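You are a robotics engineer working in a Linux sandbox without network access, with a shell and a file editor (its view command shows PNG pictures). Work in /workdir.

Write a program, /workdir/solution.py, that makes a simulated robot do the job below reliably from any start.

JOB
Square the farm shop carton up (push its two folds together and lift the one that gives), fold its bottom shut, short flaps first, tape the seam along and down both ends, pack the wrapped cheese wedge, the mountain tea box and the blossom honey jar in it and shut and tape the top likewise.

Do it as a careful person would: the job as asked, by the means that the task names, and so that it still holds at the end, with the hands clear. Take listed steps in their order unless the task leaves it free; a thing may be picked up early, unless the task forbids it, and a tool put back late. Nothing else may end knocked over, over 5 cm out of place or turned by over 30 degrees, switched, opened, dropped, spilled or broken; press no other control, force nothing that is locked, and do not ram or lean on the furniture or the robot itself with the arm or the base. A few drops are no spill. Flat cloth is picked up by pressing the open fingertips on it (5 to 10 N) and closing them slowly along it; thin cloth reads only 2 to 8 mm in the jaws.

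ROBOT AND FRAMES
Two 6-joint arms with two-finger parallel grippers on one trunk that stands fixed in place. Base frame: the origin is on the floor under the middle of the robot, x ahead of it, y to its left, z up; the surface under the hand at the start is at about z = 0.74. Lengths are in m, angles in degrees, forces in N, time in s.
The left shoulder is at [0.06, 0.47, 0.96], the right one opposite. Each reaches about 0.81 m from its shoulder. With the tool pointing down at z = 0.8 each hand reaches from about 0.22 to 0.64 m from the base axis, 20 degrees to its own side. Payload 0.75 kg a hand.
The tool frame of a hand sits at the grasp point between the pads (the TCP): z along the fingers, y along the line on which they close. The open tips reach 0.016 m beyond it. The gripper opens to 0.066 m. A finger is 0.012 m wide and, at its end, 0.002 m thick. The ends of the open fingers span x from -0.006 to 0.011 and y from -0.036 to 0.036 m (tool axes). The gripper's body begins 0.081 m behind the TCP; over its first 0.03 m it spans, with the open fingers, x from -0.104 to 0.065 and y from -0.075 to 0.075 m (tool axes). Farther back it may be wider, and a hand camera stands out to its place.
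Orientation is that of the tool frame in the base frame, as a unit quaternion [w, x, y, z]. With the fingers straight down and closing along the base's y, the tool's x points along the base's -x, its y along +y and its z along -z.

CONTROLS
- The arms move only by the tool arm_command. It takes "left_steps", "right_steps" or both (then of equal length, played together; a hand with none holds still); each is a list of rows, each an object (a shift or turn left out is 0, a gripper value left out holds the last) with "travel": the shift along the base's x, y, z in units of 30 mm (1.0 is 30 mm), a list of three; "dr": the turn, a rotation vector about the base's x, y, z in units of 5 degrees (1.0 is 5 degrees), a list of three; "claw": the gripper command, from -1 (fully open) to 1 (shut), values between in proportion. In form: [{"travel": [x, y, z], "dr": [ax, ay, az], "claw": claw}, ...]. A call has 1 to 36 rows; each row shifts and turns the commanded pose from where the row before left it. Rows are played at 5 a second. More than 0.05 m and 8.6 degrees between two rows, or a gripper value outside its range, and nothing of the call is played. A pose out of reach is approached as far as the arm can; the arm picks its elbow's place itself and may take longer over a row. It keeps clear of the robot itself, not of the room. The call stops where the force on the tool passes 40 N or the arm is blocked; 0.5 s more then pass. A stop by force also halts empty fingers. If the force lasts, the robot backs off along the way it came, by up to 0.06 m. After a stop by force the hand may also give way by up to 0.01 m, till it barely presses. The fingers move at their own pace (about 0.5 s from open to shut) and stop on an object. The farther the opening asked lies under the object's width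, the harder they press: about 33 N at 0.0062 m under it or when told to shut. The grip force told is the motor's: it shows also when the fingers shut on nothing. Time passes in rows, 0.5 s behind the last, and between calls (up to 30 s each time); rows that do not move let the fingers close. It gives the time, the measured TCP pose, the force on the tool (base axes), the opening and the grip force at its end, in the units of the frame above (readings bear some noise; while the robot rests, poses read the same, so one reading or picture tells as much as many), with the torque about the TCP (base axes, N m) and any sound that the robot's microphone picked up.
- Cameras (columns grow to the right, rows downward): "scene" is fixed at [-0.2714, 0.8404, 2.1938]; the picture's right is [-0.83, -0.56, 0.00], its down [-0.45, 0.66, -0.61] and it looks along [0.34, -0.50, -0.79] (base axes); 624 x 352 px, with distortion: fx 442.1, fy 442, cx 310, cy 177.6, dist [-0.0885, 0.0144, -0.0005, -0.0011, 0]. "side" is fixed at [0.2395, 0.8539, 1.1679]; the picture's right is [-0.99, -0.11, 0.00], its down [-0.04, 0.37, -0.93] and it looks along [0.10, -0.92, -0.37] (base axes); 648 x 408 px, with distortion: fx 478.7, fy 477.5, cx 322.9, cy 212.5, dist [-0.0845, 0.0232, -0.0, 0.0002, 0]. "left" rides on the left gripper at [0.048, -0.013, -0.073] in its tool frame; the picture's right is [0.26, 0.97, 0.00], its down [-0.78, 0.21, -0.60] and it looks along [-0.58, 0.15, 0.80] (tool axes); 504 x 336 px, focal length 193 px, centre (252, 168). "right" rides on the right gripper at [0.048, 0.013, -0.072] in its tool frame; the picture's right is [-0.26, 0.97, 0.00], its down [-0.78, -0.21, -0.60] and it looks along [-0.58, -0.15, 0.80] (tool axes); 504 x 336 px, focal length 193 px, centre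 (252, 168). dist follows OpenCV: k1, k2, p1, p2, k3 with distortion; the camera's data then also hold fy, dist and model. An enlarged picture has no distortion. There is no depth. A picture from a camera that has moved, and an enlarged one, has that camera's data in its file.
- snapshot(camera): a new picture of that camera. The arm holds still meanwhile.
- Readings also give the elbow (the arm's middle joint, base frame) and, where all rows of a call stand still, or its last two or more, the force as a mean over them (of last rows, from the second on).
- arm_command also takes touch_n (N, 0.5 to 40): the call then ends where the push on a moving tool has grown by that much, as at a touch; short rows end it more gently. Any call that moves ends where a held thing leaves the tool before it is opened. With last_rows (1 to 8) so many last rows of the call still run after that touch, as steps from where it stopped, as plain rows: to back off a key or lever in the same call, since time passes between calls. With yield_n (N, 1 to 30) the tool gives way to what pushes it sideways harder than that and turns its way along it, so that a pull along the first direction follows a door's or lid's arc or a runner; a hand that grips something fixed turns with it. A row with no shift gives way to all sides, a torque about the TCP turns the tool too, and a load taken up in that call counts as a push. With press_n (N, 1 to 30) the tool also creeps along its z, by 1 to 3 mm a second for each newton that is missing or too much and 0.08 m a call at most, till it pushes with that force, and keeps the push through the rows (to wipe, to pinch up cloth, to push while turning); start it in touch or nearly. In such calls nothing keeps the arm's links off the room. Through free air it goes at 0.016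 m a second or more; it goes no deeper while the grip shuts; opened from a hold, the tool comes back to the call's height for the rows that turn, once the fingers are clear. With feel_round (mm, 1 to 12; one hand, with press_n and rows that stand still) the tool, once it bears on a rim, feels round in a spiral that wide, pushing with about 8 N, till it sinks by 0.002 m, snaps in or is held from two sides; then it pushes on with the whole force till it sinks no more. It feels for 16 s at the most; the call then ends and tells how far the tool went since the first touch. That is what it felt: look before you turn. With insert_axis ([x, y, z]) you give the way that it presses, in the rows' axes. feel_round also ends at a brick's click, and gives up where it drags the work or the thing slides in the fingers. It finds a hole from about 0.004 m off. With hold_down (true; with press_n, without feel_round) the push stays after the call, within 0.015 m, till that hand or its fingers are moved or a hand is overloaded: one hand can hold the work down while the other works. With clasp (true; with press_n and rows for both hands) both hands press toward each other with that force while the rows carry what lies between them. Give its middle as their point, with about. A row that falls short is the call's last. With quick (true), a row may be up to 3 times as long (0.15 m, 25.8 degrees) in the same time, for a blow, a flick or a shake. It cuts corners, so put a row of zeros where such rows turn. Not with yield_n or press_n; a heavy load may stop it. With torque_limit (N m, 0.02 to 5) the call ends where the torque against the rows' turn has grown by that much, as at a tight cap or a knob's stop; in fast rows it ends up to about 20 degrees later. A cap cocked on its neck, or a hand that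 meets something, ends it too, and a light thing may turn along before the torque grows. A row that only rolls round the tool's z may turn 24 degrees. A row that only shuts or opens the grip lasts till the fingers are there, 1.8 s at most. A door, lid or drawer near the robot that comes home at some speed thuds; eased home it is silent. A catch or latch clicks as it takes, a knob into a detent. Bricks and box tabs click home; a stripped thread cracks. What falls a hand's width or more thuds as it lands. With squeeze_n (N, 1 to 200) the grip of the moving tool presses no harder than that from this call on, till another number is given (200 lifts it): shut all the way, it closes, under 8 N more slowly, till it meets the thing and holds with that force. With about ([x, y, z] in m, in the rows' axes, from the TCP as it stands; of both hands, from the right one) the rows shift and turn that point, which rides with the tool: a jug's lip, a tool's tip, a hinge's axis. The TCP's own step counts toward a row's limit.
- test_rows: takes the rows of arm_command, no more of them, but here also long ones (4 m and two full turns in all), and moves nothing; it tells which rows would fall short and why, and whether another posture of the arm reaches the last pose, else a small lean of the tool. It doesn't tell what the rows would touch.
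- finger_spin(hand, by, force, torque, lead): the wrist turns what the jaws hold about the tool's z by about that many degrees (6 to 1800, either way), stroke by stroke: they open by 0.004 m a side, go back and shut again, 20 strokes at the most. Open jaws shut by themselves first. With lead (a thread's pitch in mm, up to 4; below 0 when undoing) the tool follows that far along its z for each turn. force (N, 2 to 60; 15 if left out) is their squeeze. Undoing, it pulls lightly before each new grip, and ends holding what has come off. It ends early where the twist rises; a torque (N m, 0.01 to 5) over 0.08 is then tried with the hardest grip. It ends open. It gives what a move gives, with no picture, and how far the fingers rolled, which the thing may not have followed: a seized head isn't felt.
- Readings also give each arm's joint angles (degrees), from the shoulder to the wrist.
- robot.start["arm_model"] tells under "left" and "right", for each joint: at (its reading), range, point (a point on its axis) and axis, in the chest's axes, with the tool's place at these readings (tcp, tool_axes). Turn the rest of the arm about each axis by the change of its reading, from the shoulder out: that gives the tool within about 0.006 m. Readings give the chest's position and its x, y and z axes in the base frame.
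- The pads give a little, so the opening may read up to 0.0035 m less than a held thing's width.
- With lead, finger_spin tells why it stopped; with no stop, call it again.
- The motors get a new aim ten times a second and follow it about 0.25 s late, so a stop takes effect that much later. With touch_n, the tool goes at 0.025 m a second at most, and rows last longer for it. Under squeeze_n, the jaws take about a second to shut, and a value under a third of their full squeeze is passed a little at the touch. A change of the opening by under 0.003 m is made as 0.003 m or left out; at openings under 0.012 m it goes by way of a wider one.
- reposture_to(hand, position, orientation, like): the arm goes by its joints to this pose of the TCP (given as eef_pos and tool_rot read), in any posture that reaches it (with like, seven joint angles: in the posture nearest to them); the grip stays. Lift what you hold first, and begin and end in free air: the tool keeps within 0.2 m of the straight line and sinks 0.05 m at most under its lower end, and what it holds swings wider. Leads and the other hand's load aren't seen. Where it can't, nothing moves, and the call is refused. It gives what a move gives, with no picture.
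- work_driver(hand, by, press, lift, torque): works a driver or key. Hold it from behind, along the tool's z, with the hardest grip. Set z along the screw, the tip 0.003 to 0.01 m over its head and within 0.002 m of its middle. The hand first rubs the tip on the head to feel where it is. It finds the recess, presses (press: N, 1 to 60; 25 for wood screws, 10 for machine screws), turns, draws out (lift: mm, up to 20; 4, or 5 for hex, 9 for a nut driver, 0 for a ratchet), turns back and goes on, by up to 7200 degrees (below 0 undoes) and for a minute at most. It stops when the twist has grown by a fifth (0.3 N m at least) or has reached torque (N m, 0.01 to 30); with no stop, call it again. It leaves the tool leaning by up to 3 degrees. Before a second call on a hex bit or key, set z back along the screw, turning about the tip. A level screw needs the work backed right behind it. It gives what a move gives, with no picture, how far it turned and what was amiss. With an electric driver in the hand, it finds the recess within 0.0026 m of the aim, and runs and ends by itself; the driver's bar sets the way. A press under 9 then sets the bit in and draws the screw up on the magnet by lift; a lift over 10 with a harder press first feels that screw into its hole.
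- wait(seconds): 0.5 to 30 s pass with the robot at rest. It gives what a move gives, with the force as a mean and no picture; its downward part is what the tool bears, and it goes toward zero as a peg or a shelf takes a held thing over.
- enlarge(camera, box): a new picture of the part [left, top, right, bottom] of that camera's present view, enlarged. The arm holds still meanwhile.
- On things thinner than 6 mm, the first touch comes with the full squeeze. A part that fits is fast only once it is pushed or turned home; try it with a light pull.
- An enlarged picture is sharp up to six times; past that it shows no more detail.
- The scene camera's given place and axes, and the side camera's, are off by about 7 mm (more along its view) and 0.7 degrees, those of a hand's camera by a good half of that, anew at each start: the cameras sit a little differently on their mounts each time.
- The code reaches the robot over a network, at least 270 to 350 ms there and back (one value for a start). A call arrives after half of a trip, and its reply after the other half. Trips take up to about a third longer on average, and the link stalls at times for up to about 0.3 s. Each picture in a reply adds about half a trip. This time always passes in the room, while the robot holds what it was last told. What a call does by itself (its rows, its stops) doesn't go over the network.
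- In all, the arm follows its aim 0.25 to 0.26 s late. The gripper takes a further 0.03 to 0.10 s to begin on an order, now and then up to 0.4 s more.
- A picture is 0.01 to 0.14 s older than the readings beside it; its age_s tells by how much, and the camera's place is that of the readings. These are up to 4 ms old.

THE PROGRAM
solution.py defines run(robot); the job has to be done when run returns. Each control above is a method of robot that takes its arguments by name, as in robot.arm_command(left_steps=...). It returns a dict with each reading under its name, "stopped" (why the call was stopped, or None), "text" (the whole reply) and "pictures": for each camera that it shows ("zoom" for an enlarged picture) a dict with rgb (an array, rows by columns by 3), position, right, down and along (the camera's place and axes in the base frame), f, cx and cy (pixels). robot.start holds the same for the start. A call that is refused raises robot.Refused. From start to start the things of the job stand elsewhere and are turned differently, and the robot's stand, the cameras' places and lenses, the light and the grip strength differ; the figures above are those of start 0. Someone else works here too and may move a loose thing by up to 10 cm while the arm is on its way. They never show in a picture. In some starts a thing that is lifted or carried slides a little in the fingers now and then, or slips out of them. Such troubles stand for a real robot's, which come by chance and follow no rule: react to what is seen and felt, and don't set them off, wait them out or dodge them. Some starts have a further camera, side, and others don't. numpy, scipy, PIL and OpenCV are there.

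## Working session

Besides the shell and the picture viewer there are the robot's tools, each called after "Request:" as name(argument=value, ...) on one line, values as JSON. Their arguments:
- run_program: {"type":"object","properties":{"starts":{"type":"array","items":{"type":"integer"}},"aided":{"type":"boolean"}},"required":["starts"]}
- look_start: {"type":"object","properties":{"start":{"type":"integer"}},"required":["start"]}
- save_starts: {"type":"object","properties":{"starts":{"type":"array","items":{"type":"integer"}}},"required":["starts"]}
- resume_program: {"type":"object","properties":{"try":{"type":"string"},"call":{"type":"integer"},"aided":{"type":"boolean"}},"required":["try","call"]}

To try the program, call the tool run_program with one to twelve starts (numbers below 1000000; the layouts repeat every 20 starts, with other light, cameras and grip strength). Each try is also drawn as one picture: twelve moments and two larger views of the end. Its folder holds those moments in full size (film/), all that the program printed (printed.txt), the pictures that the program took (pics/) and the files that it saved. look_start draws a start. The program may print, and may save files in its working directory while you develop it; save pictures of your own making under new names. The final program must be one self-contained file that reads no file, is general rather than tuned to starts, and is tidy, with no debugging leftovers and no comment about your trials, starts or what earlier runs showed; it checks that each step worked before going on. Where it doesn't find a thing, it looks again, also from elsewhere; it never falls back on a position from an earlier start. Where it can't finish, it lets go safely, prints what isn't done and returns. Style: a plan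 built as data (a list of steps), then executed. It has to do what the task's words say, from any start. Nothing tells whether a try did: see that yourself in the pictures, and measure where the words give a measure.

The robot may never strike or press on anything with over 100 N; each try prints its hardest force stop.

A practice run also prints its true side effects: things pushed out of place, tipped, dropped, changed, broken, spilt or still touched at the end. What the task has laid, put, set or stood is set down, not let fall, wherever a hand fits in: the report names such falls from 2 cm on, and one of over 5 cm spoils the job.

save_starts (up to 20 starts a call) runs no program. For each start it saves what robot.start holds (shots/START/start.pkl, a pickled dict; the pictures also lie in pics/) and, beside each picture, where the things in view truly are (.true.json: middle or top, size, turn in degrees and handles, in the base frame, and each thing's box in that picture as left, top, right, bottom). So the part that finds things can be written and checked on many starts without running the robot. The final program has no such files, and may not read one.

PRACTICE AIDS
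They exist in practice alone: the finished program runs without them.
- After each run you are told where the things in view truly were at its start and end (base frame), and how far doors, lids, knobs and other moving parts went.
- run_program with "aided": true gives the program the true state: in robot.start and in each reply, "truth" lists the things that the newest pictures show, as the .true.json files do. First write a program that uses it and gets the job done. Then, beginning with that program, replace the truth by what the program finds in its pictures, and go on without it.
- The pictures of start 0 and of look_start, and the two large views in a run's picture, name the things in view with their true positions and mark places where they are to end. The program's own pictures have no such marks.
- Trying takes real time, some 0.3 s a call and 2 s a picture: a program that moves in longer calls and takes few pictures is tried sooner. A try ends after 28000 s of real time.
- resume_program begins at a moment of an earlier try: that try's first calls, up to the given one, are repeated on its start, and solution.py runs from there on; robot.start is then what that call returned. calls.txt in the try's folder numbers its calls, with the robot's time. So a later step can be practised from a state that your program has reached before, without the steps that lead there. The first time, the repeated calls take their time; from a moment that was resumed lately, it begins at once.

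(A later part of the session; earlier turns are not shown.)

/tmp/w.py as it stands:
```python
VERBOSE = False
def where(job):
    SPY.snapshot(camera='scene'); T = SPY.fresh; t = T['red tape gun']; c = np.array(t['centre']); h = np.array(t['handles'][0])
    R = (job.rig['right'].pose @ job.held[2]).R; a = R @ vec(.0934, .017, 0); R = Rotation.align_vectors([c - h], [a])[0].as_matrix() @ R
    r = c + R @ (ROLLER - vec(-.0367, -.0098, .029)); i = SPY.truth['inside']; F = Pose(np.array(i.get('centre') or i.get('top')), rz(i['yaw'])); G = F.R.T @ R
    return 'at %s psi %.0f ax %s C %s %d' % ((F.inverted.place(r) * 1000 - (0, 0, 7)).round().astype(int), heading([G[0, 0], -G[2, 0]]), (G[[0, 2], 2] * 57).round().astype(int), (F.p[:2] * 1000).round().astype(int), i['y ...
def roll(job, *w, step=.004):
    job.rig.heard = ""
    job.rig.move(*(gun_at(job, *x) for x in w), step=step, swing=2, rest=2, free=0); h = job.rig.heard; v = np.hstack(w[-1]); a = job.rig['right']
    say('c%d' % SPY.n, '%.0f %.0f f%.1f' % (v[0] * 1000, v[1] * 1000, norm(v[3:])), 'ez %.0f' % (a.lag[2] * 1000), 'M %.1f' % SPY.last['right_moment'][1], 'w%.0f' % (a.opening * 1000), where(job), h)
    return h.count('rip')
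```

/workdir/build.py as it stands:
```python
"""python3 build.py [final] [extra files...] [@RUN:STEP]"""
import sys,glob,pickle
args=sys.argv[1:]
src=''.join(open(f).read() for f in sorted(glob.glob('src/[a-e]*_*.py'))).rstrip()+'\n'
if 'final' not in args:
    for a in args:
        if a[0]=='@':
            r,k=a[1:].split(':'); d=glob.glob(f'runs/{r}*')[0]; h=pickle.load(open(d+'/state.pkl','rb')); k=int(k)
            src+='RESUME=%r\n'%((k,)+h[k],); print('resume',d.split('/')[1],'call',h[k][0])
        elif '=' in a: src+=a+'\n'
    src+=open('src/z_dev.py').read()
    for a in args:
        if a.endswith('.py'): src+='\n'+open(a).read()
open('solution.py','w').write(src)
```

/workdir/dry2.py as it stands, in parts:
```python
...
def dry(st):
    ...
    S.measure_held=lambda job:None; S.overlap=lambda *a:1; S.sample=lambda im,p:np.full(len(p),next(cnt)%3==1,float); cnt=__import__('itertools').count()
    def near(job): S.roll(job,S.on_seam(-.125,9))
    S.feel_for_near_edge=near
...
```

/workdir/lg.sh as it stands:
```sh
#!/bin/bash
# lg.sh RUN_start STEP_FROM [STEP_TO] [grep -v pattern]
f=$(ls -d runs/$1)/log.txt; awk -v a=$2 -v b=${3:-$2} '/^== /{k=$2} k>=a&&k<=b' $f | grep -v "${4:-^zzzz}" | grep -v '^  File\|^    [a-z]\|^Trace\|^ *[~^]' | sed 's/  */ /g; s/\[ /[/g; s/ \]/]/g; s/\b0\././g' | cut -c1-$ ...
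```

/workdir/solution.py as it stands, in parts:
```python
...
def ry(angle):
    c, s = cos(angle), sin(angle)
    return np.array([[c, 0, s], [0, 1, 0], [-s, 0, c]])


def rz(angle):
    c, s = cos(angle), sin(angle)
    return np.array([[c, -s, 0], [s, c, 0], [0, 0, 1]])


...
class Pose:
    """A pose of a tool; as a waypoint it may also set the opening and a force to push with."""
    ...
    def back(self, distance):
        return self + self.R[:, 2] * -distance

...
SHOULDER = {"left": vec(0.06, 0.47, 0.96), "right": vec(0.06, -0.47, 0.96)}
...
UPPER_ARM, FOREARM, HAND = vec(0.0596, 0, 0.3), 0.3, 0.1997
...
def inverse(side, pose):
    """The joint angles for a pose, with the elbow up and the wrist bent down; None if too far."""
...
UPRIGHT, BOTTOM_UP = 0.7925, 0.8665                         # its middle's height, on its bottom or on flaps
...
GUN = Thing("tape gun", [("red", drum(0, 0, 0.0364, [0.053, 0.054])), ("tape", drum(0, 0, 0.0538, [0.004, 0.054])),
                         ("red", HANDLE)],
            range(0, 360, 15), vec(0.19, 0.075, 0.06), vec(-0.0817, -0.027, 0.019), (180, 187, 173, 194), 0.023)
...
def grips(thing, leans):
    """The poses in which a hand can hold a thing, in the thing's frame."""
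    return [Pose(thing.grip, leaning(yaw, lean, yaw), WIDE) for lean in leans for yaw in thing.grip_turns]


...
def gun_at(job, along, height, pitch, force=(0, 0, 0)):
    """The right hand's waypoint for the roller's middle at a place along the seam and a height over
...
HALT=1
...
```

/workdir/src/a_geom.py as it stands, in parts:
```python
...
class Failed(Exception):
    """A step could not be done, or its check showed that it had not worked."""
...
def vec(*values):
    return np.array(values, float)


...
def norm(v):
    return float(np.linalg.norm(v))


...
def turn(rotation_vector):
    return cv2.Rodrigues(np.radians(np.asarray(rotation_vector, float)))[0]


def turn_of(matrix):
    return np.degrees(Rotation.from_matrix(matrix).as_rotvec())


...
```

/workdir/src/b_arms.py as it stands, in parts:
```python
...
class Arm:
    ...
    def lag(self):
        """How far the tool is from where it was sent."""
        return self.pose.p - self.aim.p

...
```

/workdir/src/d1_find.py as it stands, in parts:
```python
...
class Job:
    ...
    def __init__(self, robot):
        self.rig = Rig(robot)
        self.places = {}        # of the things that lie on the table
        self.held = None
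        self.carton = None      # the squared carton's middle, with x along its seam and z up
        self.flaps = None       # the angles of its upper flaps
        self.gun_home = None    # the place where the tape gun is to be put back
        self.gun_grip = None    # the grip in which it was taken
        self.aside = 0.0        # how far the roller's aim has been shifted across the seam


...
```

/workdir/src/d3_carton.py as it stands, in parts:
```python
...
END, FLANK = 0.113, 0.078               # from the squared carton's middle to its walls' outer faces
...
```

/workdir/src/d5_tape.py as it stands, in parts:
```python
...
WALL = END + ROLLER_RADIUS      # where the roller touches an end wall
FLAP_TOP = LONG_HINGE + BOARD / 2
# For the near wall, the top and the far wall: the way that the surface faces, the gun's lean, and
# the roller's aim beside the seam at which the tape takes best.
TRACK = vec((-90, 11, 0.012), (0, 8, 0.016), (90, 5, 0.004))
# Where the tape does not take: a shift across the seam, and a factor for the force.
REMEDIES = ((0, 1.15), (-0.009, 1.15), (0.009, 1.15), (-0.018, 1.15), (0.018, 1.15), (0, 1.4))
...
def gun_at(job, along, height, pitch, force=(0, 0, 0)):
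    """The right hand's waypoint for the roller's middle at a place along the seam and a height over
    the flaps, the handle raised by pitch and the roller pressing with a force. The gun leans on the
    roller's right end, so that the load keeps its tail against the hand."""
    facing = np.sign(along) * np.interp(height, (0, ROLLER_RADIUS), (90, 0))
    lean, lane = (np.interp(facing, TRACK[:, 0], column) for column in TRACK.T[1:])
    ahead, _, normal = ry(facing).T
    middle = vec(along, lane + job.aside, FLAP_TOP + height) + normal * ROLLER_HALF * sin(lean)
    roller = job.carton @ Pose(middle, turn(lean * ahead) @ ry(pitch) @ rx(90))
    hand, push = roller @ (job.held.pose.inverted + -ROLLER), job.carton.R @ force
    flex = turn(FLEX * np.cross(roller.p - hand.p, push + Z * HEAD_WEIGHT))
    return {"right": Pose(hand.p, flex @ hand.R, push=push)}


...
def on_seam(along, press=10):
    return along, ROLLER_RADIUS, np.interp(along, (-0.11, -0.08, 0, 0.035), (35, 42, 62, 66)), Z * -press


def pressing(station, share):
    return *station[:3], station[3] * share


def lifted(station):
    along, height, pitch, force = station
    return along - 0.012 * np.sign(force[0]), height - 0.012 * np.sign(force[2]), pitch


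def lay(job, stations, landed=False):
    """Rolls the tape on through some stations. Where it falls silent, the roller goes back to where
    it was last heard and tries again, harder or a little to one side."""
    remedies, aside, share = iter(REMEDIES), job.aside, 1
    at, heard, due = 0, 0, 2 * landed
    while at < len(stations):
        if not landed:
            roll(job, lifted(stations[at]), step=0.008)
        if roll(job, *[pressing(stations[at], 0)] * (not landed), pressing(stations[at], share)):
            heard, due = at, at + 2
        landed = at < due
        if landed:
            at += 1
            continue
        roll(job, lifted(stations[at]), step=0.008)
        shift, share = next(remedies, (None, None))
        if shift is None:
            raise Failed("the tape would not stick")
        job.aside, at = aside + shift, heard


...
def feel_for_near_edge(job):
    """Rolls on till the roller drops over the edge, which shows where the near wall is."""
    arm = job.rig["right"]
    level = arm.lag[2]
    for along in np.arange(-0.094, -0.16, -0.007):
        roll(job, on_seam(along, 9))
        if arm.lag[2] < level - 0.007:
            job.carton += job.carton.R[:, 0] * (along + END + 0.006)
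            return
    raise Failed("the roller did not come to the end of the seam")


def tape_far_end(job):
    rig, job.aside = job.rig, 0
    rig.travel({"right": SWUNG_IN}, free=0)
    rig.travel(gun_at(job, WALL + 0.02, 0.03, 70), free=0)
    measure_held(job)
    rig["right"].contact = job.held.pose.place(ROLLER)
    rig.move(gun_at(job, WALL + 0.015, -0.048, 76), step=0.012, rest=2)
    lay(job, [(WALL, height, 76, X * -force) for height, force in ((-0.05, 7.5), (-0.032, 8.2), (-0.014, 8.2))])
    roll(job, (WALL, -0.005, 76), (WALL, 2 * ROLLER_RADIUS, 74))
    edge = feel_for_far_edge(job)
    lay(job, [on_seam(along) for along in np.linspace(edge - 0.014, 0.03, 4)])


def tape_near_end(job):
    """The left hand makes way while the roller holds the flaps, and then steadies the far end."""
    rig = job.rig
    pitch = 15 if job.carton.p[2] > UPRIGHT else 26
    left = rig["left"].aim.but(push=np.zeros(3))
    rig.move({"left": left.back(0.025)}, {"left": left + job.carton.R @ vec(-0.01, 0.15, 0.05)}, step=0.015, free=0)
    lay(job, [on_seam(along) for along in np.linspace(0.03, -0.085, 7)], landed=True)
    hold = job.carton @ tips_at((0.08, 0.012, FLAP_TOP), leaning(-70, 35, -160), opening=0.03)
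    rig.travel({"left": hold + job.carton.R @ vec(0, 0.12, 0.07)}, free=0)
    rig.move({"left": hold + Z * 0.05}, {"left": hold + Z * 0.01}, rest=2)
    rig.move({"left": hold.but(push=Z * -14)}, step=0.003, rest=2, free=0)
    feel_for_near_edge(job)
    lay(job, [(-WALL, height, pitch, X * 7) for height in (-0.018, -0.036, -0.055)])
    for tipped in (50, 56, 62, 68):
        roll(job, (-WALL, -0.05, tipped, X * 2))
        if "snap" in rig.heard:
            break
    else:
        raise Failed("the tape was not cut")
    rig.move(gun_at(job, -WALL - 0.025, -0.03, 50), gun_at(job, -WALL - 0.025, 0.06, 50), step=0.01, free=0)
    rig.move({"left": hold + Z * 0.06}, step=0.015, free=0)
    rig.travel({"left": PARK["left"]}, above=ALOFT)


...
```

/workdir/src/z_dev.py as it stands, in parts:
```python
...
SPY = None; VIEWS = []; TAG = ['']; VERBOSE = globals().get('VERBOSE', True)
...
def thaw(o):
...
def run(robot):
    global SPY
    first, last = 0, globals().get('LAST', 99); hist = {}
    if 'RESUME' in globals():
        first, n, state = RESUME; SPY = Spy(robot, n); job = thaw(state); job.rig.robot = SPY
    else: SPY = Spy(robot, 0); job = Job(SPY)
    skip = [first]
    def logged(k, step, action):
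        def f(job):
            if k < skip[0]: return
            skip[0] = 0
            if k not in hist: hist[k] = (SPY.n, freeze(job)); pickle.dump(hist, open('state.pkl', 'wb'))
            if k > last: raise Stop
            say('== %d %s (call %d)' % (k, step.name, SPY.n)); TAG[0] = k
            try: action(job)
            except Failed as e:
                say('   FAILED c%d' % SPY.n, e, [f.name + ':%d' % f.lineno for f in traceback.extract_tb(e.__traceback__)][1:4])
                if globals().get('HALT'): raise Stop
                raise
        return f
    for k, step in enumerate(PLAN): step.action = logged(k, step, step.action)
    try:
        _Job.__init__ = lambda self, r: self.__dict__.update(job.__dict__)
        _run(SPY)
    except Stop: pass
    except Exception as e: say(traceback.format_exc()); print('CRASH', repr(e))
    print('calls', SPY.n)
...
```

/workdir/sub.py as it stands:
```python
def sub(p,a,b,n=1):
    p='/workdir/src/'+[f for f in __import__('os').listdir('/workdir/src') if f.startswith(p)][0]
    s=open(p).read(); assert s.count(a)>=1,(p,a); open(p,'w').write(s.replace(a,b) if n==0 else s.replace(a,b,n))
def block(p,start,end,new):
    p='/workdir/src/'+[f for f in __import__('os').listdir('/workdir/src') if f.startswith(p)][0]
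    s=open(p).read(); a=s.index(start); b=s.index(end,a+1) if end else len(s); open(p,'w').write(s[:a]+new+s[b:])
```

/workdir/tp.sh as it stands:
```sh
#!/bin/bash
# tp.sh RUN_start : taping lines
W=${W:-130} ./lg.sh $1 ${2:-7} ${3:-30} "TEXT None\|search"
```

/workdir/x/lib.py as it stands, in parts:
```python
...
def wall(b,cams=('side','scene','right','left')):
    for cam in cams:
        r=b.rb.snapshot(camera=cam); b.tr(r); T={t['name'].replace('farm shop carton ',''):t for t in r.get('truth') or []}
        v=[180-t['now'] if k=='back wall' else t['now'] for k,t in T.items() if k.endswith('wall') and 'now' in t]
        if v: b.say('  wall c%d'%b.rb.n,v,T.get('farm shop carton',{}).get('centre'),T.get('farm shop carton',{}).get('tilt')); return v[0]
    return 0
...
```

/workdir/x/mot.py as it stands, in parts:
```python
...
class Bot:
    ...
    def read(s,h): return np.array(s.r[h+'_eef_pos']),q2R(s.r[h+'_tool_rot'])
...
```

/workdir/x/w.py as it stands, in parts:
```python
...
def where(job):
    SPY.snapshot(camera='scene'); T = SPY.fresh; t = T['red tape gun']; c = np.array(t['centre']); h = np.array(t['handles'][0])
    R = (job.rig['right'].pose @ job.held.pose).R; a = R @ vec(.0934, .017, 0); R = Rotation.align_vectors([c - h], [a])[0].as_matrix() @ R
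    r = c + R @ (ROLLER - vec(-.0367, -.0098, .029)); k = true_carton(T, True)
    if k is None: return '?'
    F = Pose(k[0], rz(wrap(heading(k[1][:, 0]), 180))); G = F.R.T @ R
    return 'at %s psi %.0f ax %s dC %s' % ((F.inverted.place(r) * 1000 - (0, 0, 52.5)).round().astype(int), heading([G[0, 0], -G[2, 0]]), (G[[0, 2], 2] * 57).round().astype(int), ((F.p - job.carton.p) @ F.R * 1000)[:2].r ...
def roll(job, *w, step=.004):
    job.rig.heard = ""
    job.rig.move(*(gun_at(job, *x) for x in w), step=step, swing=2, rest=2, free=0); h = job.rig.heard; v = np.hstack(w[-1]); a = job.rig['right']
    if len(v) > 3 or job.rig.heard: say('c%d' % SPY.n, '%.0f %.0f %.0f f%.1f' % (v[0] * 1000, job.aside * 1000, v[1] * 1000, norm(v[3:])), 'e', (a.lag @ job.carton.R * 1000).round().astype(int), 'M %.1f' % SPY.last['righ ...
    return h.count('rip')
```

```bash
cd /workdir; grep HELD runs/068_start*/log.txt | cut -d: -f2 | sed 's/  */ /g'; ./tp.sh 068_start3 9| cut -c1-110; ./tp.sh 068_start8 9 | cut -c1-110
```

```text
 HELD c59 cheese wedge [0. 2. 1. 3.] sup 0.82 err mm [-2. 3. -2.]
 HELD c74 honey jar [-1. 2. 1. 2.] sup 0.87 err mm [-4. 1. -0.]
 HELD c96 tea box [ 0. 0. -1. 4.] sup 0.62 err mm [-3. 3. -4.]
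 HELD c112 tea box [-0. 2. 1. 3.] sup 0.94 err mm [-2. 3. -2.]
 HELD c212 tape gun [ 2. -4. -1. 9.] sup 0.77 err mm [-2. 10. -7.]
 HELD c58 cheese wedge [ 0. -1. 0. 2.] sup 0.89 err mm [ 5. -2. -3.]
 HELD c74 tea box [1. 1. 1. 6.] sup 0.88 err mm [ 6. -2. -3.]
 HELD c89 honey jar [-4. 1. 0. 1.] sup 0.79 err mm [ 4. 2. -0.]
 HELD c191 tape gun [ 1. -3. -2. 9.] sup 0.83 err mm [ 8. 7. -6.]
== 9 tape the bottom's far end (call 208)
 HELD c212 tape gun [2. -4. -1. 9.] sup .77 err mm [-2. 10. -7.]
c215 125 0 -50 f7.5 e [-4 0 -2] M -.9 w23 at [124 5 -48] psi 78 ax [-1 0] dC [-2 -9] : rip
c217 125 0 -32 f8.2 e [-2 0 -5] M -1.0 w23 at [125 5 -31] psi 78 ax [-1 1] dC [-3 -9] : rip
c219 125 0 -14 f8.2 e [-1 0 -3] M -1.0 w23 at [123 3 -13] psi 79 ax [-1 1] dC [-3 -9] : rip
c223 106 0 12 f12.0 e [12 -6 -25] M -.7 w22 at [125 -4 -7] psi 66 ax [2 -3] dC [-3 -9] : rip
c227 99 0 12 f12.0 e [0 0 -5] M -.3 w22 at [104 11 12] psi 67 ax [3 -6] dC [-3 -9] 
c231 85 0 12 f10.0 e [1 0 -5] M -.6 w22 at [91 13 12] psi 67 ax [2 -6] dC [-3 -9] : rip
c233 67 0 12 f10.0 e [4 -3 -8] M -.3 w22 at [82 9 11] psi 65 ax [3 -6] dC [-3 -9] 
c235 48 0 12 f10.0 e [4 -2 -8] M -.2 w22 at [67 7 11] psi 64 ax [3 -5] dC [-3 -9] : rip
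c237 30 0 12 f10.0 e [3 -3 -9] M -.2 w22 at [49 3 12] psi 63 ax [2 -5] dC [-3 -9] : rip
== 10 tape the bottom's seam and near end (call 238)
c240 30 0 12 f10.0 e [2 -3 -9] M -.4 w22 at [47 2 11] psi 64 ax [2 -5] dC [-3 -9] 
c242 11 0 12 f10.0 e [2 0 -10] M -.3 w22 at [26 1 11] psi 62 ax [1 -4] dC [-3 -9] : rip
c244 -8 0 12 f10.0 e [2 -2 -10] M -.5 w22 at [6 -5 10] psi 59 ax [1 -2] dC [-3 -9] : rip
c246 -28 0 12 f10.0 e [2 -3 -9] M -.3 w22 at [-16 -5 10] psi 55 ax [0 -3] dC [-3 -9] : rip, rip
c248 -47 0 12 f10.0 e [2 -2 -11] M -.5 w22 at [-31 -4 10] psi 49 ax [0 -3] dC [-3 -9] 
c250 -66 0 12 f10.0 e [3 -1 -13] M -.4 w22 at [-50 -4 11] psi 44 ax [0 -3] dC [-3 -8] : rip
c252 -85 0 12 f10.0 e [1 1 -10] M -.2 w22 at [-76 -1 10] psi 41 ax [-1 -3] dC [-3 -8] : rip, rip
c257 -94 0 12 f9.0 e [2 0 -10] M -.0 w22 at [-84 1 11] psi 38 ax [-2 -4] dC [-2 -13] 
c259 -101 0 12 f9.0 e [1 0 -10] M -.1 w22 at [-92 1 11] psi 37 ax [-1 -4] dC [-2 -13] 
c261 -108 0 12 f9.0 e [1 -1 -10] M -.3 w22 at [-99 0 10] psi 35 ax [-2 -4] dC [-2 -13] : rip
c263 -115 0 12 f9.0 e [1 -1 -10] M -.2 w22 at [-107 0 9] psi 35 ax [-2 -4] dC [-2 -13] 
c265 -122 0 12 f9.0 e [-3 -1 -15] M .2 w22 at [-143 -6 -19] psi 45 ax [-5 -3] dC [-2 -13] 
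c267 -129 0 12 f9.0 e [-2 -1 -16] M .2 w22 at [-148 -6 -18] psi 44 ax [-5 -3] dC [-2 -13] 
c269 -136 0 12 f9.0 e [-1 -1 -17] M .2 w22 at [-154 -8 -20] psi 44 ax [-5 -3] dC [-2 -13] 
c272 -125 0 -18 f7.0 e [11 0 1] M .5 w22 at [-117 -14 7] psi 9 ax [3 1] dC [15 -12] 
c276 -125 0 -18 f8.0 e [16 1 0] M .5 w22 at [-113 -22 5] psi 9 ax [1 1] dC [15 -12] : rip
c278 -125 0 -36 f8.0 e [12 1 4] M .0 w22 at [-112 -22 8] psi 4 ax [0 1] dC [15 -12] 
c280 -125 0 -55 f8.0 e [8 0 6] M -.4 w22 at [-112 -24 7] psi -1 ax [0 2] dC [15 -12] 
c284 -125 -9 -18 f8.0 e [9 -1 -1] M .9 w22 at [-124 -36 -14] psi 15 ax [0 0] dC [15 -11] 
c286 -125 -9 -36 f8.0 e [8 -1 1] M .6 w22 at [-124 -36 -28] psi 14 ax [0 0] dC [15 -11] 
c288 -125 -9 -55 f8.0 e [8 -2 0] M .8 w22 at [-125 -37 -47] psi 13 ax [0 1] dC [16 -11] 
c292 -125 9 -18 f8.0 e [9 -1 -1] M 1.0 w22 at [-126 -17 -14] psi 15 ax [0 0] dC [16 -11] 
c294 -125 9 -36 f8.0 e [8 -1 0] M .8 w23 at [-125 -18 -28] psi 13 ax [0 0] dC [16 -11] 
c296 -125 9 -55 f8.0 e [7 -3 -2] M .7 w23 at [-126 -20 -48] psi 13 ax [0 1] dC [16 -11] 
c300 -125 -18 -18 f8.0 e [9 -1 0] M .9 w23 at [-124 -45 -13] psi 15 ax [-1 0] dC [16 -11] 
c302 -125 -18 -36 f8.0 e [8 -2 0] M .5 w23 at [-125 -45 -28] psi 13 ax [-1 0] dC [16 -11] 
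c304 -125 -18 -55 f8.0 e [9 -3 0] M .8 w23 at [-124 -45 -49] psi 14 ax [0 0] dC [16 -11] 
c308 -125 18 -18 f8.0 e [8 -2 -2] M 1.0 w23 at [-126 -9 -14] psi 15 ax [0 0] dC [16 -11] 
c310 -125 18 -36 f8.0 e [8 -2 -1] M .8 w23 at [-125 -11 -27] psi 13 ax [-1 0] dC [16 -11] : rip
c312 -125 18 -55 f8.0 e [8 -3 -1] M .8 w23 at [-126 -10 -49] psi 14 ax [0 0] dC [16 -11] : rip
c314 -125 18 -50 f2.0 e [6 -1 -8] M .1 w23 at [-133 -8 -54] psi 51 ax [3 8] dC [16 -11] 
c316 -125 18 -50 f2.0 e [5 0 -6] M .1 w23 at [-134 -6 -53] psi 57 ax [4 8] dC [16 -11] 
c318 -125 18 -50 f2.0 e [4 0 -6] M .1 w22 at [-140 -4 -53] psi 64 ax [5 8] dC [16 -11] 
c320 -125 18 -50 f2.0 e [0 1 -5] M .2 w22 at [-142 -2 -50] psi 69 ax [6 9] dC [16 -11] 
 FAILED c321 the tape was not cut ['tape_near_end:1618']
== 9 tape the bottom's far end (call 187)
 HELD c191 tape gun [1. -3. -2. 9.] sup .83 err mm [8. 7. -6.]
c194 125 0 -50 f7.5 e [1 -1 -3] M -.9 w22 at [125 7 -46] psi 79 ax [-1 0] dC [-11 -10] : rip
c196 125 0 -32 f8.2 e [1 -1 -5] M -1.2 w22 at [123 6 -30] psi 79 ax [0 1] dC [-11 -11] : rip
c198 125 0 -14 f8.2 e [2 0 -5] M -.7 w22 at [124 5 -12] psi 79 ax [-1 1] dC [-11 -10] : rip
c202 106 0 12 f12.0 e [14 -5 -26] M -.5 w22 at [125 1 -7] psi 67 ax [2 -4] dC [-11 -9] 
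c206 99 0 12 f12.0 e [14 -5 -21] M -.5 w22 at [123 2 -1] psi 65 ax [2 -4] dC [-11 -10] : rip
c210 92 0 12 f12.0 e [4 0 -7] M -.7 w22 at [101 12 12] psi 66 ax [3 -5] dC [-11 -10] : rip
c214 78 0 12 f10.0 e [4 0 -7] M -.4 w22 at [87 11 12] psi 66 ax [3 -6] dC [-11 -10] : rip
c216 62 0 12 f10.0 e [8 -2 -9] M -.5 w22 at [80 8 12] psi 65 ax [3 -5] dC [-11 -10] 
c218 46 0 12 f10.0 e [8 -3 -9] M -.3 w22 at [65 6 12] psi 65 ax [3 -5] dC [-11 -10] : rip
c220 30 0 12 f10.0 e [8 -3 -10] M -.3 w22 at [49 5 11] psi 64 ax [3 -5] dC [-11 -10] : rip
== 10 tape the bottom's seam and near end (call 221)
c223 30 0 12 f10.0 e [7 -3 -9] M -.3 w22 at [48 4 11] psi 64 ax [3 -5] dC [-11 -9] 
c225 11 0 12 f10.0 e [8 -3 -9] M -.3 w22 at [31 5 12] psi 62 ax [3 -5] dC [-11 -9] : rip
c227 -8 0 12 f10.0 e [6 -3 -9] M -.3 w22 at [6 3 11] psi 60 ax [2 -4] dC [-11 -9] : rip
c229 -28 0 12 f10.0 e [7 -1 -11] M -.5 w22 at [-8 3 10] psi 53 ax [2 -4] dC [-11 -9] : rip
c231 -47 0 12 f10.0 e [6 -2 -11] M -.5 w22 at [-30 0 11] psi 49 ax [2 -3] dC [-11 -9] : rip
c233 -66 0 12 f10.0 e [5 -1 -9] M -.2 w22 at [-54 -1 10] psi 46 ax [0 -3] dC [-11 -9] : rip, rip
c235 -85 0 12 f10.0 e [4 -1 -9] M -.4 w22 at [-75 -2 10] psi 41 ax [0 -3] dC [-11 -9] : rip
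c240 -94 0 12 f9.0 e [4 -2 -9] M -.1 w22 at [-84 2 11] psi 39 ax [-1 -4] dC [-10 -14] 
c242 -101 0 12 f9.0 e [3 -2 -8] M .0 w22 at [-93 0 11] psi 37 ax [-1 -4] dC [-10 -14] 
c244 -108 0 12 f9.0 e [3 -2 -9] M -.1 w22 at [-100 0 9] psi 36 ax [-1 -4] dC [-10 -14] : rip
c246 -115 0 12 f9.0 e [4 -2 -9] M -.1 w22 at [-105 0 10] psi 35 ax [-1 -4] dC [-10 -14] 
c248 -122 0 12 f9.0 e [0 -2 -14] M .1 w22 at [-134 -4 -12] psi 42 ax [-3 -4] dC [-10 -14] 
c250 -129 0 12 f9.0 e [2 -1 -16] M .2 w22 at [-142 -3 -14] psi 43 ax [-4 -4] dC [-10 -14] 
c252 -136 0 12 f9.0 e [2 -2 -16] M .2 w22 at [-148 -7 -14] psi 43 ax [-4 -4] dC [-10 -14] 
c254 -143 0 12 f9.0 e [2 -2 -15] M .2 w22 at [-155 -5 -13] psi 43 ax [-3 -4] dC [-10 -14] 
c256 -150 0 12 f9.0 e [1 -2 -16] M .2 w22 at [-162 -5 -14] psi 43 ax [-4 -4] dC [-10 -14] 
c258 -157 0 12 f9.0 e [1 -2 -16] M .2 w22 at [-170 -4 -14] psi 43 ax [-4 -4] dC [-10 -14] 
 FAILED c259 the roller did not come to the end of the seam ['tape_near_end:1611', 'feel_for_near_edge:1584']
```

```bash
cd /workdir
cat > /tmp/ed.py <<'EOF'
from sub import *
sub('d5','TRACK = vec((-90, 11, 0.012), (0, 8, 0.016), (90, 5, 0.004))','TRACK = vec((-90, 18, 0.01), (0, 14, 0.014), (90, 5, 0.004))')
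block('d5','    arm = job.rig["right"]\n    level','    raise Failed("the roller did not','''    arm, level = job.rig["right"], -np.inf
    for along in np.arange(-0.094, -0.16, -0.007):
        roll(job, on_seam(along, 9))
        level = max(level, arm.lag[2])
        if arm.lag[2] < level - 0.0035:
            job.carton += job.carton.R[:, 0] * (along + END)
            return
''')
sub('d5','roll(job, (-WALL, -0.05, tipped, X * 2))','roll(job, (-WALL, -0.068, tipped, X * 2))')
sub('d5','for tipped in (50, 56, 62, 68)','for tipped in (45, 53, 61, 69)')
s=open('x/w.py').read()
s=s.replace("    r = c + R @","    u = (c - h) / norm(c - h); R = min((turn(u * k) @ R for k in range(-25, 26)), key=lambda Q: abs(np.degrees(np.arccos(Q[2, 2])) - t['tilt']) + .1 * norm(turn_of(Q @ R.T)))\n    r = c + R @")
open('x/w.py','w').write(s)
EOF
python3 /tmp/ed.py; python3 build.py; python3 dry2.py 10 | tail -3;  python3 build.py x/w.py HALT=1 @068_start8:9
```

```text
   == 22 tape the top's f !!! c273 ['right q5=10', 'right q5=5']
   == 22 tape the top's f !!! c274 ['right q5=5']
   == 22 tape the top's f !!! c275 ['right q5=10', 'right q5=5']
resume 068_start8 call 187
```

```bash
cd /workdir; cat > /tmp/q.py <<'EOF'
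import sys,types,pickle,numpy as np
sys.path.insert(0,'/workdir')
import os; os.system('python3 build.py final >/dev/null')
S=types.ModuleType('S'); sys.modules['S']=S; exec(compile(open('/workdir/solution.py').read(),'solution.py','exec'),S.__dict__)
from S import *
job=types.SimpleNamespace(aside=0,held=types.SimpleNamespace(pose=Pose(X*.008+Z*.007,ry(-45))@grips(GUN,[0])[0].inverted))
for zc,nw in((BOTTOM_UP,15),(UPRIGHT,26)):
  for c in((.355,-.015),(.383,-.008),(.39,.02),(.37,-.04)):
    job.carton=Pose(vec(*c,zc),rz(-18))
    for ln in (8,14):
      S.TRACK=vec((-90,ln+4,.01),(0,ln,.014),(90,5,.004))
      out=[]
      for st in((WALL,-.05,76,X*-8),(WALL,-.014,76,X*-8),on_seam(.106),on_seam(.03),on_seam(-.03),on_seam(-.11),(-WALL,-.018,nw,X*7),(-WALL,-.068,69,X*2)):
        p=gun_at(job,*st)['right']; q=inverse('right',p); out.append('--' if q is None else '%d/%d/%d r%d'%(q[3],q[4],q[5],1000*norm(p.back(HAND).p-SHOULDER['right'])))
      print(zc,c,ln,' | '.join(out))
EOF
python3 /tmp/q.py
```

```text
0.8665 (0.355, -0.015) 8 19/49/-33 r530 | 17/55/-30 r548 | 4/32/-31 r483 | -13/32/-9 r465 | -49/39/24 r452 | -72/62/42 r477 | -95/73/41 r445 | -28/32/4 r448
0.8665 (0.355, -0.015) 14 19/49/-33 r530 | 17/55/-30 r548 | 11/24/-37 r452 | -16/23/-6 r433 | -60/35/36 r422 | -78/63/52 r457 | -99/70/45 r414 | -18/29/-9 r442
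0.8665 (0.383, -0.008) 8 19/53/-33 r552 | 18/60/-30 r570 | 7/34/-35 r502 | -8/32/-15 r481 | -45/36/18 r462 | -72/58/41 r479 | -97/70/42 r443 | -23/31/-2 r459
0.8665 (0.383, -0.008) 14 19/53/-33 r552 | 18/60/-30 r570 | 15/25/-42 r472 | -8/23/-14 r449 | -57/31/32 r433 | -79/59/51 r458 | -102/67/46 r411 | -12/28/-17 r454
0.8665 (0.39, 0.02) 8 17/56/-29 r573 | 15/65/-26 r590 | 4/36/-32 r523 | -10/34/-14 r503 | -43/37/16 r487 | -71/58/37 r503 | -97/68/38 r467 | -21/33/-4 r485
0.8665 (0.39, 0.02) 14 17/56/-29 r573 | 15/65/-26 r590 | 10/27/-37 r493 | -11/25/-12 r472 | -55/32/30 r457 | -78/58/48 r483 | -102/65/43 r436 | -11/30/-17 r479
0.8665 (0.37, -0.04) 8 22/49/-37 r525 | 20/56/-34 r544 | 10/32/-39 r476 | -7/30/-17 r453 | -47/36/21 r434 | -73/60/45 r452 | -96/73/45 r417 | -25/29/0 r430
0.8665 (0.37, -0.04) 14 22/49/-37 r525 | 20/56/-34 r544 | 20/24/-47 r446 | -6/22/-17 r422 | -58/32/34 r405 | -80/61/54 r432 | -100/70/48 r385 | -14/27/-14 r424
0.7925 (0.355, -0.015) 8 24/36/-40 r498 | 21/42/-36 r512 | 7/18/-34 r444 | -23/18/0 r424 | -65/31/43 r414 | -79/59/56 r452 | -93/66/50 r433 | -43/21/21 r417
0.7925 (0.355, -0.015) 14 24/36/-40 r498 | 21/42/-36 r512 | 24/10/-51 r413 | -36/10/15 r392 | -80/30/61 r385 | -85/61/66 r433 | -97/62/54 r404 | -31/16/4 r411
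0.7925 (0.383, -0.008) 8 24/40/-40 r522 | 21/46/-36 r536 | 12/21/-40 r465 | -14/19/-9 r442 | -62/28/39 r426 | -80/55/55 r454 | -96/63/50 r432 | -36/19/12 r429
0.7925 (0.383, -0.008) 14 24/40/-40 r522 | 21/46/-36 r536 | 30/13/-57 r434 | -20/10/-2 r410 | -80/26/58 r396 | -87/57/66 r435 | -101/60/54 r402 | -21/16/-7 r423
0.7925 (0.39, 0.02) 8 21/43/-35 r545 | 19/49/-32 r558 | 7/22/-35 r488 | -15/21/-7 r466 | -59/29/35 r452 | -78/55/51 r480 | -95/61/47 r457 | -32/21/7 r456
0.7925 (0.39, 0.02) 14 21/43/-35 r545 | 19/49/-32 r558 | 20/14/-47 r457 | -23/12/0 r434 | -76/26/54 r422 | -85/56/62 r460 | -100/58/51 r428 | -19/18/-9 r450
0.7925 (0.37, -0.04) 8 28/37/-45 r494 | 24/43/-41 r508 | 17/19/-47 r436 | -13/17/-10 r412 | -66/28/43 r395 | -81/57/59 r426 | -95/66/54 r405 | -42/18/19 r397
0.7925 (0.37, -0.04) 14 28/37/-45 r494 | 24/43/-41 r508 | 41/12/-69 r406 | -18/8/-5 r380 | -83/27/62 r365 | -87/60/69 r407 | -100/62/57 r376 | -27/14/-1 r391
```

```bash
cd /workdir; cat > /tmp/ed.py <<'EOF'
from sub import *
block('d5','# For the near wall, the top','# Where the tape does not','''LEAN = ((26, 42, 62, 76), (18, 15, 7, 5))           # by the handle's pitch
LANE = ((-90, 0, 90), (0.01, 0.014, 0.004))         # the aim beside the seam, by the way that the card faces
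''')
sub('d5','lean, lane = (np.interp(facing, TRACK[:, 0], column) for column in TRACK.T[1:])','lean, lane = np.interp(pitch, *LEAN), np.interp(facing, *LANE)')
EOF
python3 /tmp/ed.py; python3 build.py; python3 dry2.py 10 | tail -3;  python3 build.py x/w.py HALT=1 @068_start8:9
```

```text
calls 314
10 cpu 6 clock 1183
   == 5 fold the bottom's !!! c89 ['gap 0.027']
resume 068_start8 call 187
```

Request:
resume_program(try="068_start8", call=187, aided=true)

```text
start 8: the program ran to its end; ended at 694 s after 74 calls; force stops 0; side effects: parcel back bottom is still touched; parcel gun is still touched; picture: runs/069_start8/film.png
truly, at the start (base frame, m): farm shop carton middle [0.356, -0.258, 0.742], turned -128.0 degrees; wrapped cheese wedge middle [0.397, 0.005, 0.76], turned 82.0 degrees; farm shop carton inside top [0.321, -0.231, 0.818], turned -128.0 degrees; mountain tea box middle [0.523, 0.071, 0.76], turned -74.0 degrees; blossom honey jar middle [0.296, -0.066, 0.771], turned 18.0 degrees; farm shop carton back wall middle [0.264, -0.376, 0.751], turned to 178.0 degrees (shut 90.0, open 0.0); farm shop carton back top flap middle [0.334, -0.431, 0.751], turned to 0.0 degrees (shut 90.0, open 0.0); farm shop carton back bottom flap middle [0.194, -0.322, 0.751], turned to 0.0 degrees (shut 90.0, open 0.0); farm shop carton left bottom flap middle [0.311, -0.178, 0.748], turned to 0.0 degrees (shut 90.0, open 0.0); farm shop carton left wall middle [0.378, -0.23, 0.748], turned to 2.0 degrees (shut 90.0, open 0.0); farm shop carton front top flap middle [0.426, -0.313, 0.742], turned to 0.0 degrees (shut 90.0, open 0.0); farm shop carton front bottom flap middle [0.286, -0.203, 0.742], turned to 0.0 degrees (shut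 90.0, open 0.0); farm shop carton left top flap middle [0.445, -0.282, 0.748], turned to 0.0 degrees (shut 90.0, open 0.0); leaflet middle [0.647, -0.309, 0.873], turned -101.0 degrees
truly, at the end (base frame, m): farm shop carton middle [0.32, -0.096, 0.866], turned -19.0 degrees; wrapped cheese wedge middle [0.569, 0.254, 0.76], turned 59.0 degrees; farm shop carton inside top [0.346, -0.024, 0.911], turned -19.0 degrees; mountain tea box middle [0.25, 0.208, 0.76], turned 91.0 degrees; blossom honey jar middle [0.566, 0.089, 0.771], turned -52.0 degrees; red tape gun middle [0.239, 0.021, 1.058], turned -36.0 degrees; farm shop carton back bottom flap middle [0.353, 0.015, 0.917], turned to 90.5 degrees (shut 90.0, open 0.0); farm shop carton front bottom flap middle [0.333, -0.06, 0.917], turned to 90.3 degrees (shut 90.0, open 0.0); farm shop carton back wall middle [0.365, 0.051, 0.866], turned to 87.6 degrees (shut 90.0, open 0.0); farm shop carton left bottom flap middle [0.274, 0.004, 0.91], turned to 95.4 degrees (shut 90.0, open 0.0); farm shop carton back top flap middle [0.366, 0.053, 0.778], turned to -2.4 degrees (shut 90.0, open 0.0); farm shop carton left wall middle [0.237, 0.015, 0.866], turned to 92.4 degrees (shut 90.0, open 0.0); farm shop carton front top flap middle [0.321, -0.093, 0.778], turned to 3.9 degrees (shut 90.0, open 0.0); farm shop carton left top flap middle [0.237, 0.015, 0.781], turned to -0.0 degrees (shut 90.0, open 0.0); leaflet middle [0.647, -0.309, 0.873], turned -101.0 degrees
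truly, parts that move: farm shop carton back wall turns from 90 (shut) to 0 (open) degrees: 178 at the start, 45 to 178 on the way, 87.6 at the end; farm shop carton back top flap turns from 90 (shut) to 0 (open) degrees: 0 at the start, -2.7 to 1 on the way, -2.4 at the end; farm shop carton back bottom flap turns from 90 (shut) to 0 (open) degrees: 0 at the start, 0 to 90.5 on the way, 90.5 at the end; farm shop carton left bottom flap turns from 90 (shut) to 0 (open) degrees: 0 at the start, 0 to 156.9 on the way, 95.4 at the end; farm shop carton left wall turns from 90 (shut) to 0 (open) degrees: 2 at the start, 2 to 135 on the way, 92.4 at the end; farm shop carton front top flap turns from 90 (shut) to 0 (open) degrees: 0 at the start, 0 to 4.2 on the way, 3.9 at the end; farm shop carton front bottom flap turns from 90 (shut) to 0 (open) degrees: 0 at the start, -1.7 to 90.4 on the way, 90.3 at the end; farm shop carton left top flap turns from 90 (shut) to 0 (open) degrees: 0 at the start, 0 to 0 on the way, -0 at the end
calls 261
```

```bash
cd /workdir; ./tp.sh 069_start8 9 | cut -c1-110
```

```text
== 9 tape the bottom's far end (call 187)
 HELD c191 tape gun [1. -3. -2. 9.] sup .85 err mm [8. 7. -7.]
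c194 125 0 -50 f7.5 e [0 1 -1] M -1.1 w22 at [125 3 -45] psi 78 ax [3 2] dC [-11 -10] : rip
c196 125 0 -32 f8.2 e [0 0 -4] M -1.1 w22 at [125 4 -29] psi 79 ax [3 2] dC [-12 -10] : rip
c198 125 0 -14 f8.2 e [0 2 -3] M -.9 w22 at [123 4 -10] psi 79 ax [3 2] dC [-12 -10] : rip
c202 106 0 12 f12.0 e [13 -4 -24] M -.6 w22 at [124 1 -6] psi 67 ax [2 -2] dC [-12 -11] 
c206 99 0 12 f12.0 e [-1 3 -8] M -.8 w22 at [105 16 12] psi 66 ax [5 -4] dC [-12 -11] 
c208 99 0 24 f0.0 e [2 5 -6] M .5 w22 at [115 23 27] psi 64 ax [3 -6] dC [-12 -11] : rip
c211 85 0 12 f10.0 e [0 2 -7] M -.3 w22 at [91 13 12] psi 67 ax [5 -4] dC [-12 -11] : rip
c213 67 0 12 f10.0 e [5 0 -9] M -.3 w22 at [84 11 12] psi 65 ax [4 -4] dC [-12 -11] 
c215 48 0 12 f10.0 e [6 -1 -9] M -.2 w22 at [67 7 12] psi 65 ax [4 -3] dC [-12 -11] : rip
c217 30 0 12 f10.0 e [5 1 -9] M -.3 w22 at [45 8 11] psi 65 ax [4 -3] dC [-12 -11] : rip
== 10 tape the bottom's seam and near end (call 218)
c220 30 0 12 f10.0 e [4 0 -9] M -.4 w22 at [45 7 11] psi 65 ax [5 -3] dC [-12 -10] 
c222 11 0 12 f10.0 e [4 1 -9] M -.3 w22 at [24 9 11] psi 63 ax [3 -4] dC [-12 -10] : rip
c224 -8 0 12 f10.0 e [5 1 -8] M -.4 w22 at [6 6 11] psi 60 ax [3 -4] dC [-12 -10] : rip
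c226 -28 0 12 f10.0 e [4 0 -7] M -.3 w22 at [-15 4 12] psi 55 ax [3 -6] dC [-12 -10] : rip, rip
c228 -47 0 12 f10.0 e [5 1 -8] M -.4 w22 at [-34 2 12] psi 50 ax [3 -7] dC [-12 -10] 
c230 -66 0 12 f10.0 e [5 1 -9] M -.5 w22 at [-51 1 12] psi 45 ax [3 -8] dC [-12 -10] : rip
c232 -85 0 12 f10.0 e [5 2 -8] M -.3 w22 at [-72 3 12] psi 40 ax [2 -10] dC [-12 -10] : rip, rip
c237 -94 0 12 f9.0 e [3 2 -7] M -.1 w22 at [-85 8 12] psi 39 ax [2 -11] dC [-12 -13] 
c239 -101 0 12 f9.0 e [2 1 -8] M -.2 w22 at [-91 5 13] psi 37 ax [2 -11] dC [-12 -13] : rip
c241 -108 0 12 f9.0 e [3 1 -6] M -.2 w22 at [-98 4 12] psi 35 ax [2 -11] dC [-12 -13] 
c243 -115 0 12 f9.0 e [-3 0 -7] M -.1 w22 at [-114 9 10] psi 36 ax [3 -12] dC [-12 -13] 
c245 -122 0 12 f9.0 e [0 1 -14] M .3 w22 at [-131 6 -9] psi 41 ax [0 -13] dC [-12 -13] 
c248 -125 0 -18 f7.0 e [18 2 2] M .4 w22 at [-101 0 12] psi 8 ax [14 0] dC [-3 -13] : rip
c250 -125 0 -36 f7.0 e [16 4 7] M -.3 w22 at [-99 1 11] psi 4 ax [14 1] dC [-3 -13] 
c252 -125 0 -55 f7.0 e [17 3 7] M -.6 w22 at [-95 -8 11] psi -1 ax [12 4] dC [-3 -13] : rip
c254 -125 0 -68 f2.0 e [3 4 18] M -1.5 w23 at [-72 -11 12] psi 24 ax [11 15] dC [-3 -13] : rip
c256 -125 0 -68 f2.0 e [5 4 17] M -1.3 w24 at [-59 -24 14] psi 29 ax [9 20] dC [-3 -13] 
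c258 -125 0 -68 f2.0 e [5 4 20] M -1.2 w25 at [-48 -33 16] psi 35 ax [7 22] dC [-3 -13] 
c260 -125 0 -68 f2.0 e [4 4 24] M -1.0 w26 at [-42 -44 15] psi 41 ax [7 24] dC [-3 -13] 
 FAILED c261 the tape was not cut ['tape_near_end:1617']
```

```bash
cd /workdir
cat > /tmp/ed.py <<'EOF'
from sub import *
sub('d1',"self.aside = 0.0        # how far the roller's aim has been shifted across the seam","self.nudge = None       # what feeling and listening have added to the roller's aim")
sub('d5','vec(along, lane + job.aside, FLAP_TOP + height) +','vec(along, lane, FLAP_TOP + height) + job.nudge +')
sub('d5','iter(REMEDIES), job.aside, 1','iter(REMEDIES), job.nudge[1], 1')
sub('d5','job.aside, at = aside + shift, heard','job.nudge[1], at = aside + shift, heard')
sub('d5','rig, job.aside = job.rig, 0','rig, job.nudge = job.rig, np.zeros(3)')
sub('d5','job.carton += job.carton.R[:, 0] * (along + END)','job.nudge[0] = along + END')
sub('d5','def tape_far_end','''def feel_for_near_wall(job, station):
    """Presses the roller on a little lower each time, till it no longer rides up onto the top."""
    for _ in range(4):
        roll(job, lifted(station), step=0.008)
        roll(job, pressing(station, 0), station)
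        if job.rig["right"].lag @ job.carton.R[:, 0] < 0.01:
            return
        job.nudge[2] -= 0.01
    raise Failed("the roller would not stay on the near wall")


def tape_far_end''')
sub('d5','''    lay(job, [(-WALL, height, pitch, X * 7) for height in (-0.018, -0.036, -0.055)])
''','''    wall = [(-WALL, height, pitch, X * 7) for height in (-0.028, -0.046, -0.064)]
    feel_for_near_wall(job, wall[0])
    lay(job, wall, landed=True)
''')
sub('d5','(-WALL, -0.068, tipped, X * 2)','(-WALL, -0.072, tipped, X * 2)')
sub('z_dev',"job = thaw(state); job.rig.robot = SPY","job = thaw(state); job.rig.robot = SPY; job.__dict__.setdefault('nudge', np.zeros(3))")
s=open('x/w.py').read().replace('job.aside','job.nudge[1]'); open('x/w.py','w').write(s)
s=open('dry2.py').read().replace("def near(job): S.roll","def near(job): job.nudge[0]=-.009; S.roll"); open('dry2.py','w').write(s)
EOF
python3 /tmp/ed.py; python3 build.py; python3 dry2.py 10 | tail -3;  python3 build.py x/w.py HALT=1 @069_start8:10
```

```text
calls 316
10 cpu 7 clock 1188
   == 5 fold the bottom's !!! c89 ['gap 0.027']
resume 069_start8 call 218
```

Request:
resume_program(try="069_start8", call=218, aided=true)

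```text
start 8: the program ran to its end; ended at 697 s after 45 calls; force stops 0; side effects: parcel back bottom is still touched; parcel gun is still touched; picture: runs/070_start8/film.png
truly, at the start (base frame, m): farm shop carton middle [0.356, -0.258, 0.742], turned -128.0 degrees; wrapped cheese wedge middle [0.397, 0.005, 0.76], turned 82.0 degrees; farm shop carton inside top [0.321, -0.231, 0.818], turned -128.0 degrees; mountain tea box middle [0.523, 0.071, 0.76], turned -74.0 degrees; blossom honey jar middle [0.296, -0.066, 0.771], turned 18.0 degrees; farm shop carton back wall middle [0.264, -0.376, 0.751], turned to 178.0 degrees (shut 90.0, open 0.0); farm shop carton back top flap middle [0.334, -0.431, 0.751], turned to 0.0 degrees (shut 90.0, open 0.0); farm shop carton back bottom flap middle [0.194, -0.322, 0.751], turned to 0.0 degrees (shut 90.0, open 0.0); farm shop carton left bottom flap middle [0.311, -0.178, 0.748], turned to 0.0 degrees (shut 90.0, open 0.0); farm shop carton left wall middle [0.378, -0.23, 0.748], turned to 2.0 degrees (shut 90.0, open 0.0); farm shop carton front top flap middle [0.426, -0.313, 0.742], turned to 0.0 degrees (shut 90.0, open 0.0); farm shop carton front bottom flap middle [0.286, -0.203, 0.742], turned to 0.0 degrees (shut 90.0, open 0.0); farm shop carton left top flap middle [0.445, -0.282, 0.748], turned to 0.0 degrees (shut 90.0, open 0.0); leaflet middle [0.647, -0.309, 0.873], turned -101.0 degrees
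truly, at the end (base frame, m): farm shop carton middle [0.322, -0.096, 0.866], turned -19.0 degrees; wrapped cheese wedge middle [0.569, 0.254, 0.76], turned 59.0 degrees; farm shop carton inside top [0.347, -0.024, 0.911], turned -19.0 degrees; mountain tea box middle [0.25, 0.208, 0.76], turned 91.0 degrees; blossom honey jar middle [0.566, 0.089, 0.771], turned -52.0 degrees; farm shop carton back bottom flap middle [0.353, 0.015, 0.917], turned to 90.5 degrees (shut 90.0, open 0.0); red tape gun middle [0.204, 0.035, 1.007], turned -17.0 degrees; farm shop carton front bottom flap middle [0.335, -0.06, 0.917], turned to 90.3 degrees (shut 90.0, open 0.0); farm shop carton back wall middle [0.365, 0.051, 0.866], turned to 87.7 degrees (shut 90.0, open 0.0); farm shop carton left bottom flap middle [0.274, 0.002, 0.91], turned to 95.4 degrees (shut 90.0, open 0.0); farm shop carton right top flap middle [0.45, -0.058, 0.781], turned to 0.0 degrees (shut 90.0, open 0.0); farm shop carton back top flap middle [0.366, 0.052, 0.778], turned to -1.3 degrees (shut 90.0, open 0.0); farm shop carton left wall middle [0.238, 0.013, 0.866], turned to 92.3 degrees (shut 90.0, open 0.0); farm shop carton left top flap middle [0.238, 0.013, 0.782], turned to -0.0 degrees (shut 90.0, open 0.0); leaflet middle [0.647, -0.309, 0.873], turned -101.0 degrees
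truly, parts that move: farm shop carton back wall turns from 90 (shut) to 0 (open) degrees: 178 at the start, 87.6 to 178 on the way, 87.7 at the end; farm shop carton back top flap turns from 90 (shut) to 0 (open) degrees: 0 at the start, -2.7 to 0.3 on the way, -1.3 at the end; farm shop carton back bottom flap turns from 90 (shut) to 0 (open) degrees: 0 at the start, 0 to 90.5 on the way, 90.5 at the end; farm shop carton left bottom flap turns from 90 (shut) to 0 (open) degrees: 0 at the start, 0 to 95.4 on the way, 95.4 at the end; farm shop carton left wall turns from 90 (shut) to 0 (open) degrees: 2 at the start, 2 to 92.4 on the way, 92.3 at the end; farm shop carton front top flap turns from 90 (shut) to 0 (open) degrees: 0 at the start, 0 to 4.3 on the way, 2.5 at the end; farm shop carton front bottom flap turns from 90 (shut) to 0 (open) degrees: 0 at the start, 0 to 90.4 on the way, 90.3 at the end; farm shop carton left top flap turns from 90 (shut) to 0 (open) degrees: 0 at the start, 0 to 0 on the way, -0 at the end
calls 263
```

```bash
cd /workdir; ./tp.sh 070_start8 10 | cut -c1-110 | tail -13
```

```text
c239 -101 0 12 f9.0 e [2 1 -7] M -.2 w22 at [-92 4 12] psi 37 ax [2 -11] dC [-12 -13] : rip
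c241 -108 0 12 f9.0 e [3 1 -7] M -.2 w22 at [-97 5 13] psi 35 ax [2 -11] dC [-12 -13] 
c243 -115 0 12 f9.0 e [-3 1 -7] M -.1 w22 at [-115 7 9] psi 36 ax [2 -12] dC [-12 -13] 
c245 -122 0 12 f9.0 e [0 0 -14] M .2 w22 at [-132 4 -10] psi 42 ax [-2 -13] dC [-12 -13] 
c248 -125 0 -28 f7.0 e [1 -1 3] M .7 w22 at [-128 3 -14] psi 13 ax [16 -3] dC [-10 -11] : rip
c250 -125 0 -28 f7.0 e [1 0 3] M .7 w22 at [-129 4 -14] psi 13 ax [15 -3] dC [-10 -12] 
c252 -125 0 -46 f7.0 e [1 -1 2] M .8 w22 at [-128 5 -30] psi 13 ax [15 -3] dC [-10 -11] : rip
c254 -125 0 -64 f7.0 e [1 -1 4] M .8 w22 at [-129 5 -48] psi 13 ax [15 -3] dC [-10 -11] : rip
c256 -125 0 -72 f2.0 e [5 2 -5] M .1 w22 at [-128 8 -73] psi 46 ax [9 -2] dC [-10 -12] 
c258 -125 0 -72 f2.0 e [-3 1 -2] M .4 w22 at [-136 11 -71] psi 54 ax [6 -2] dC [-10 -12] 
c260 -125 0 -72 f2.0 e [-9 1 1] M .2 w22 at [-146 10 -68] psi 63 ax [3 -1] dC [-10 -12] 
c262 -125 0 -72 f2.0 e [-17 2 5] M .4 w22 at [-157 10 -63] psi 72 ax [1 0] dC [-11 -12] 
 FAILED c263 the tape was not cut ['tape_near_end:1630']
```

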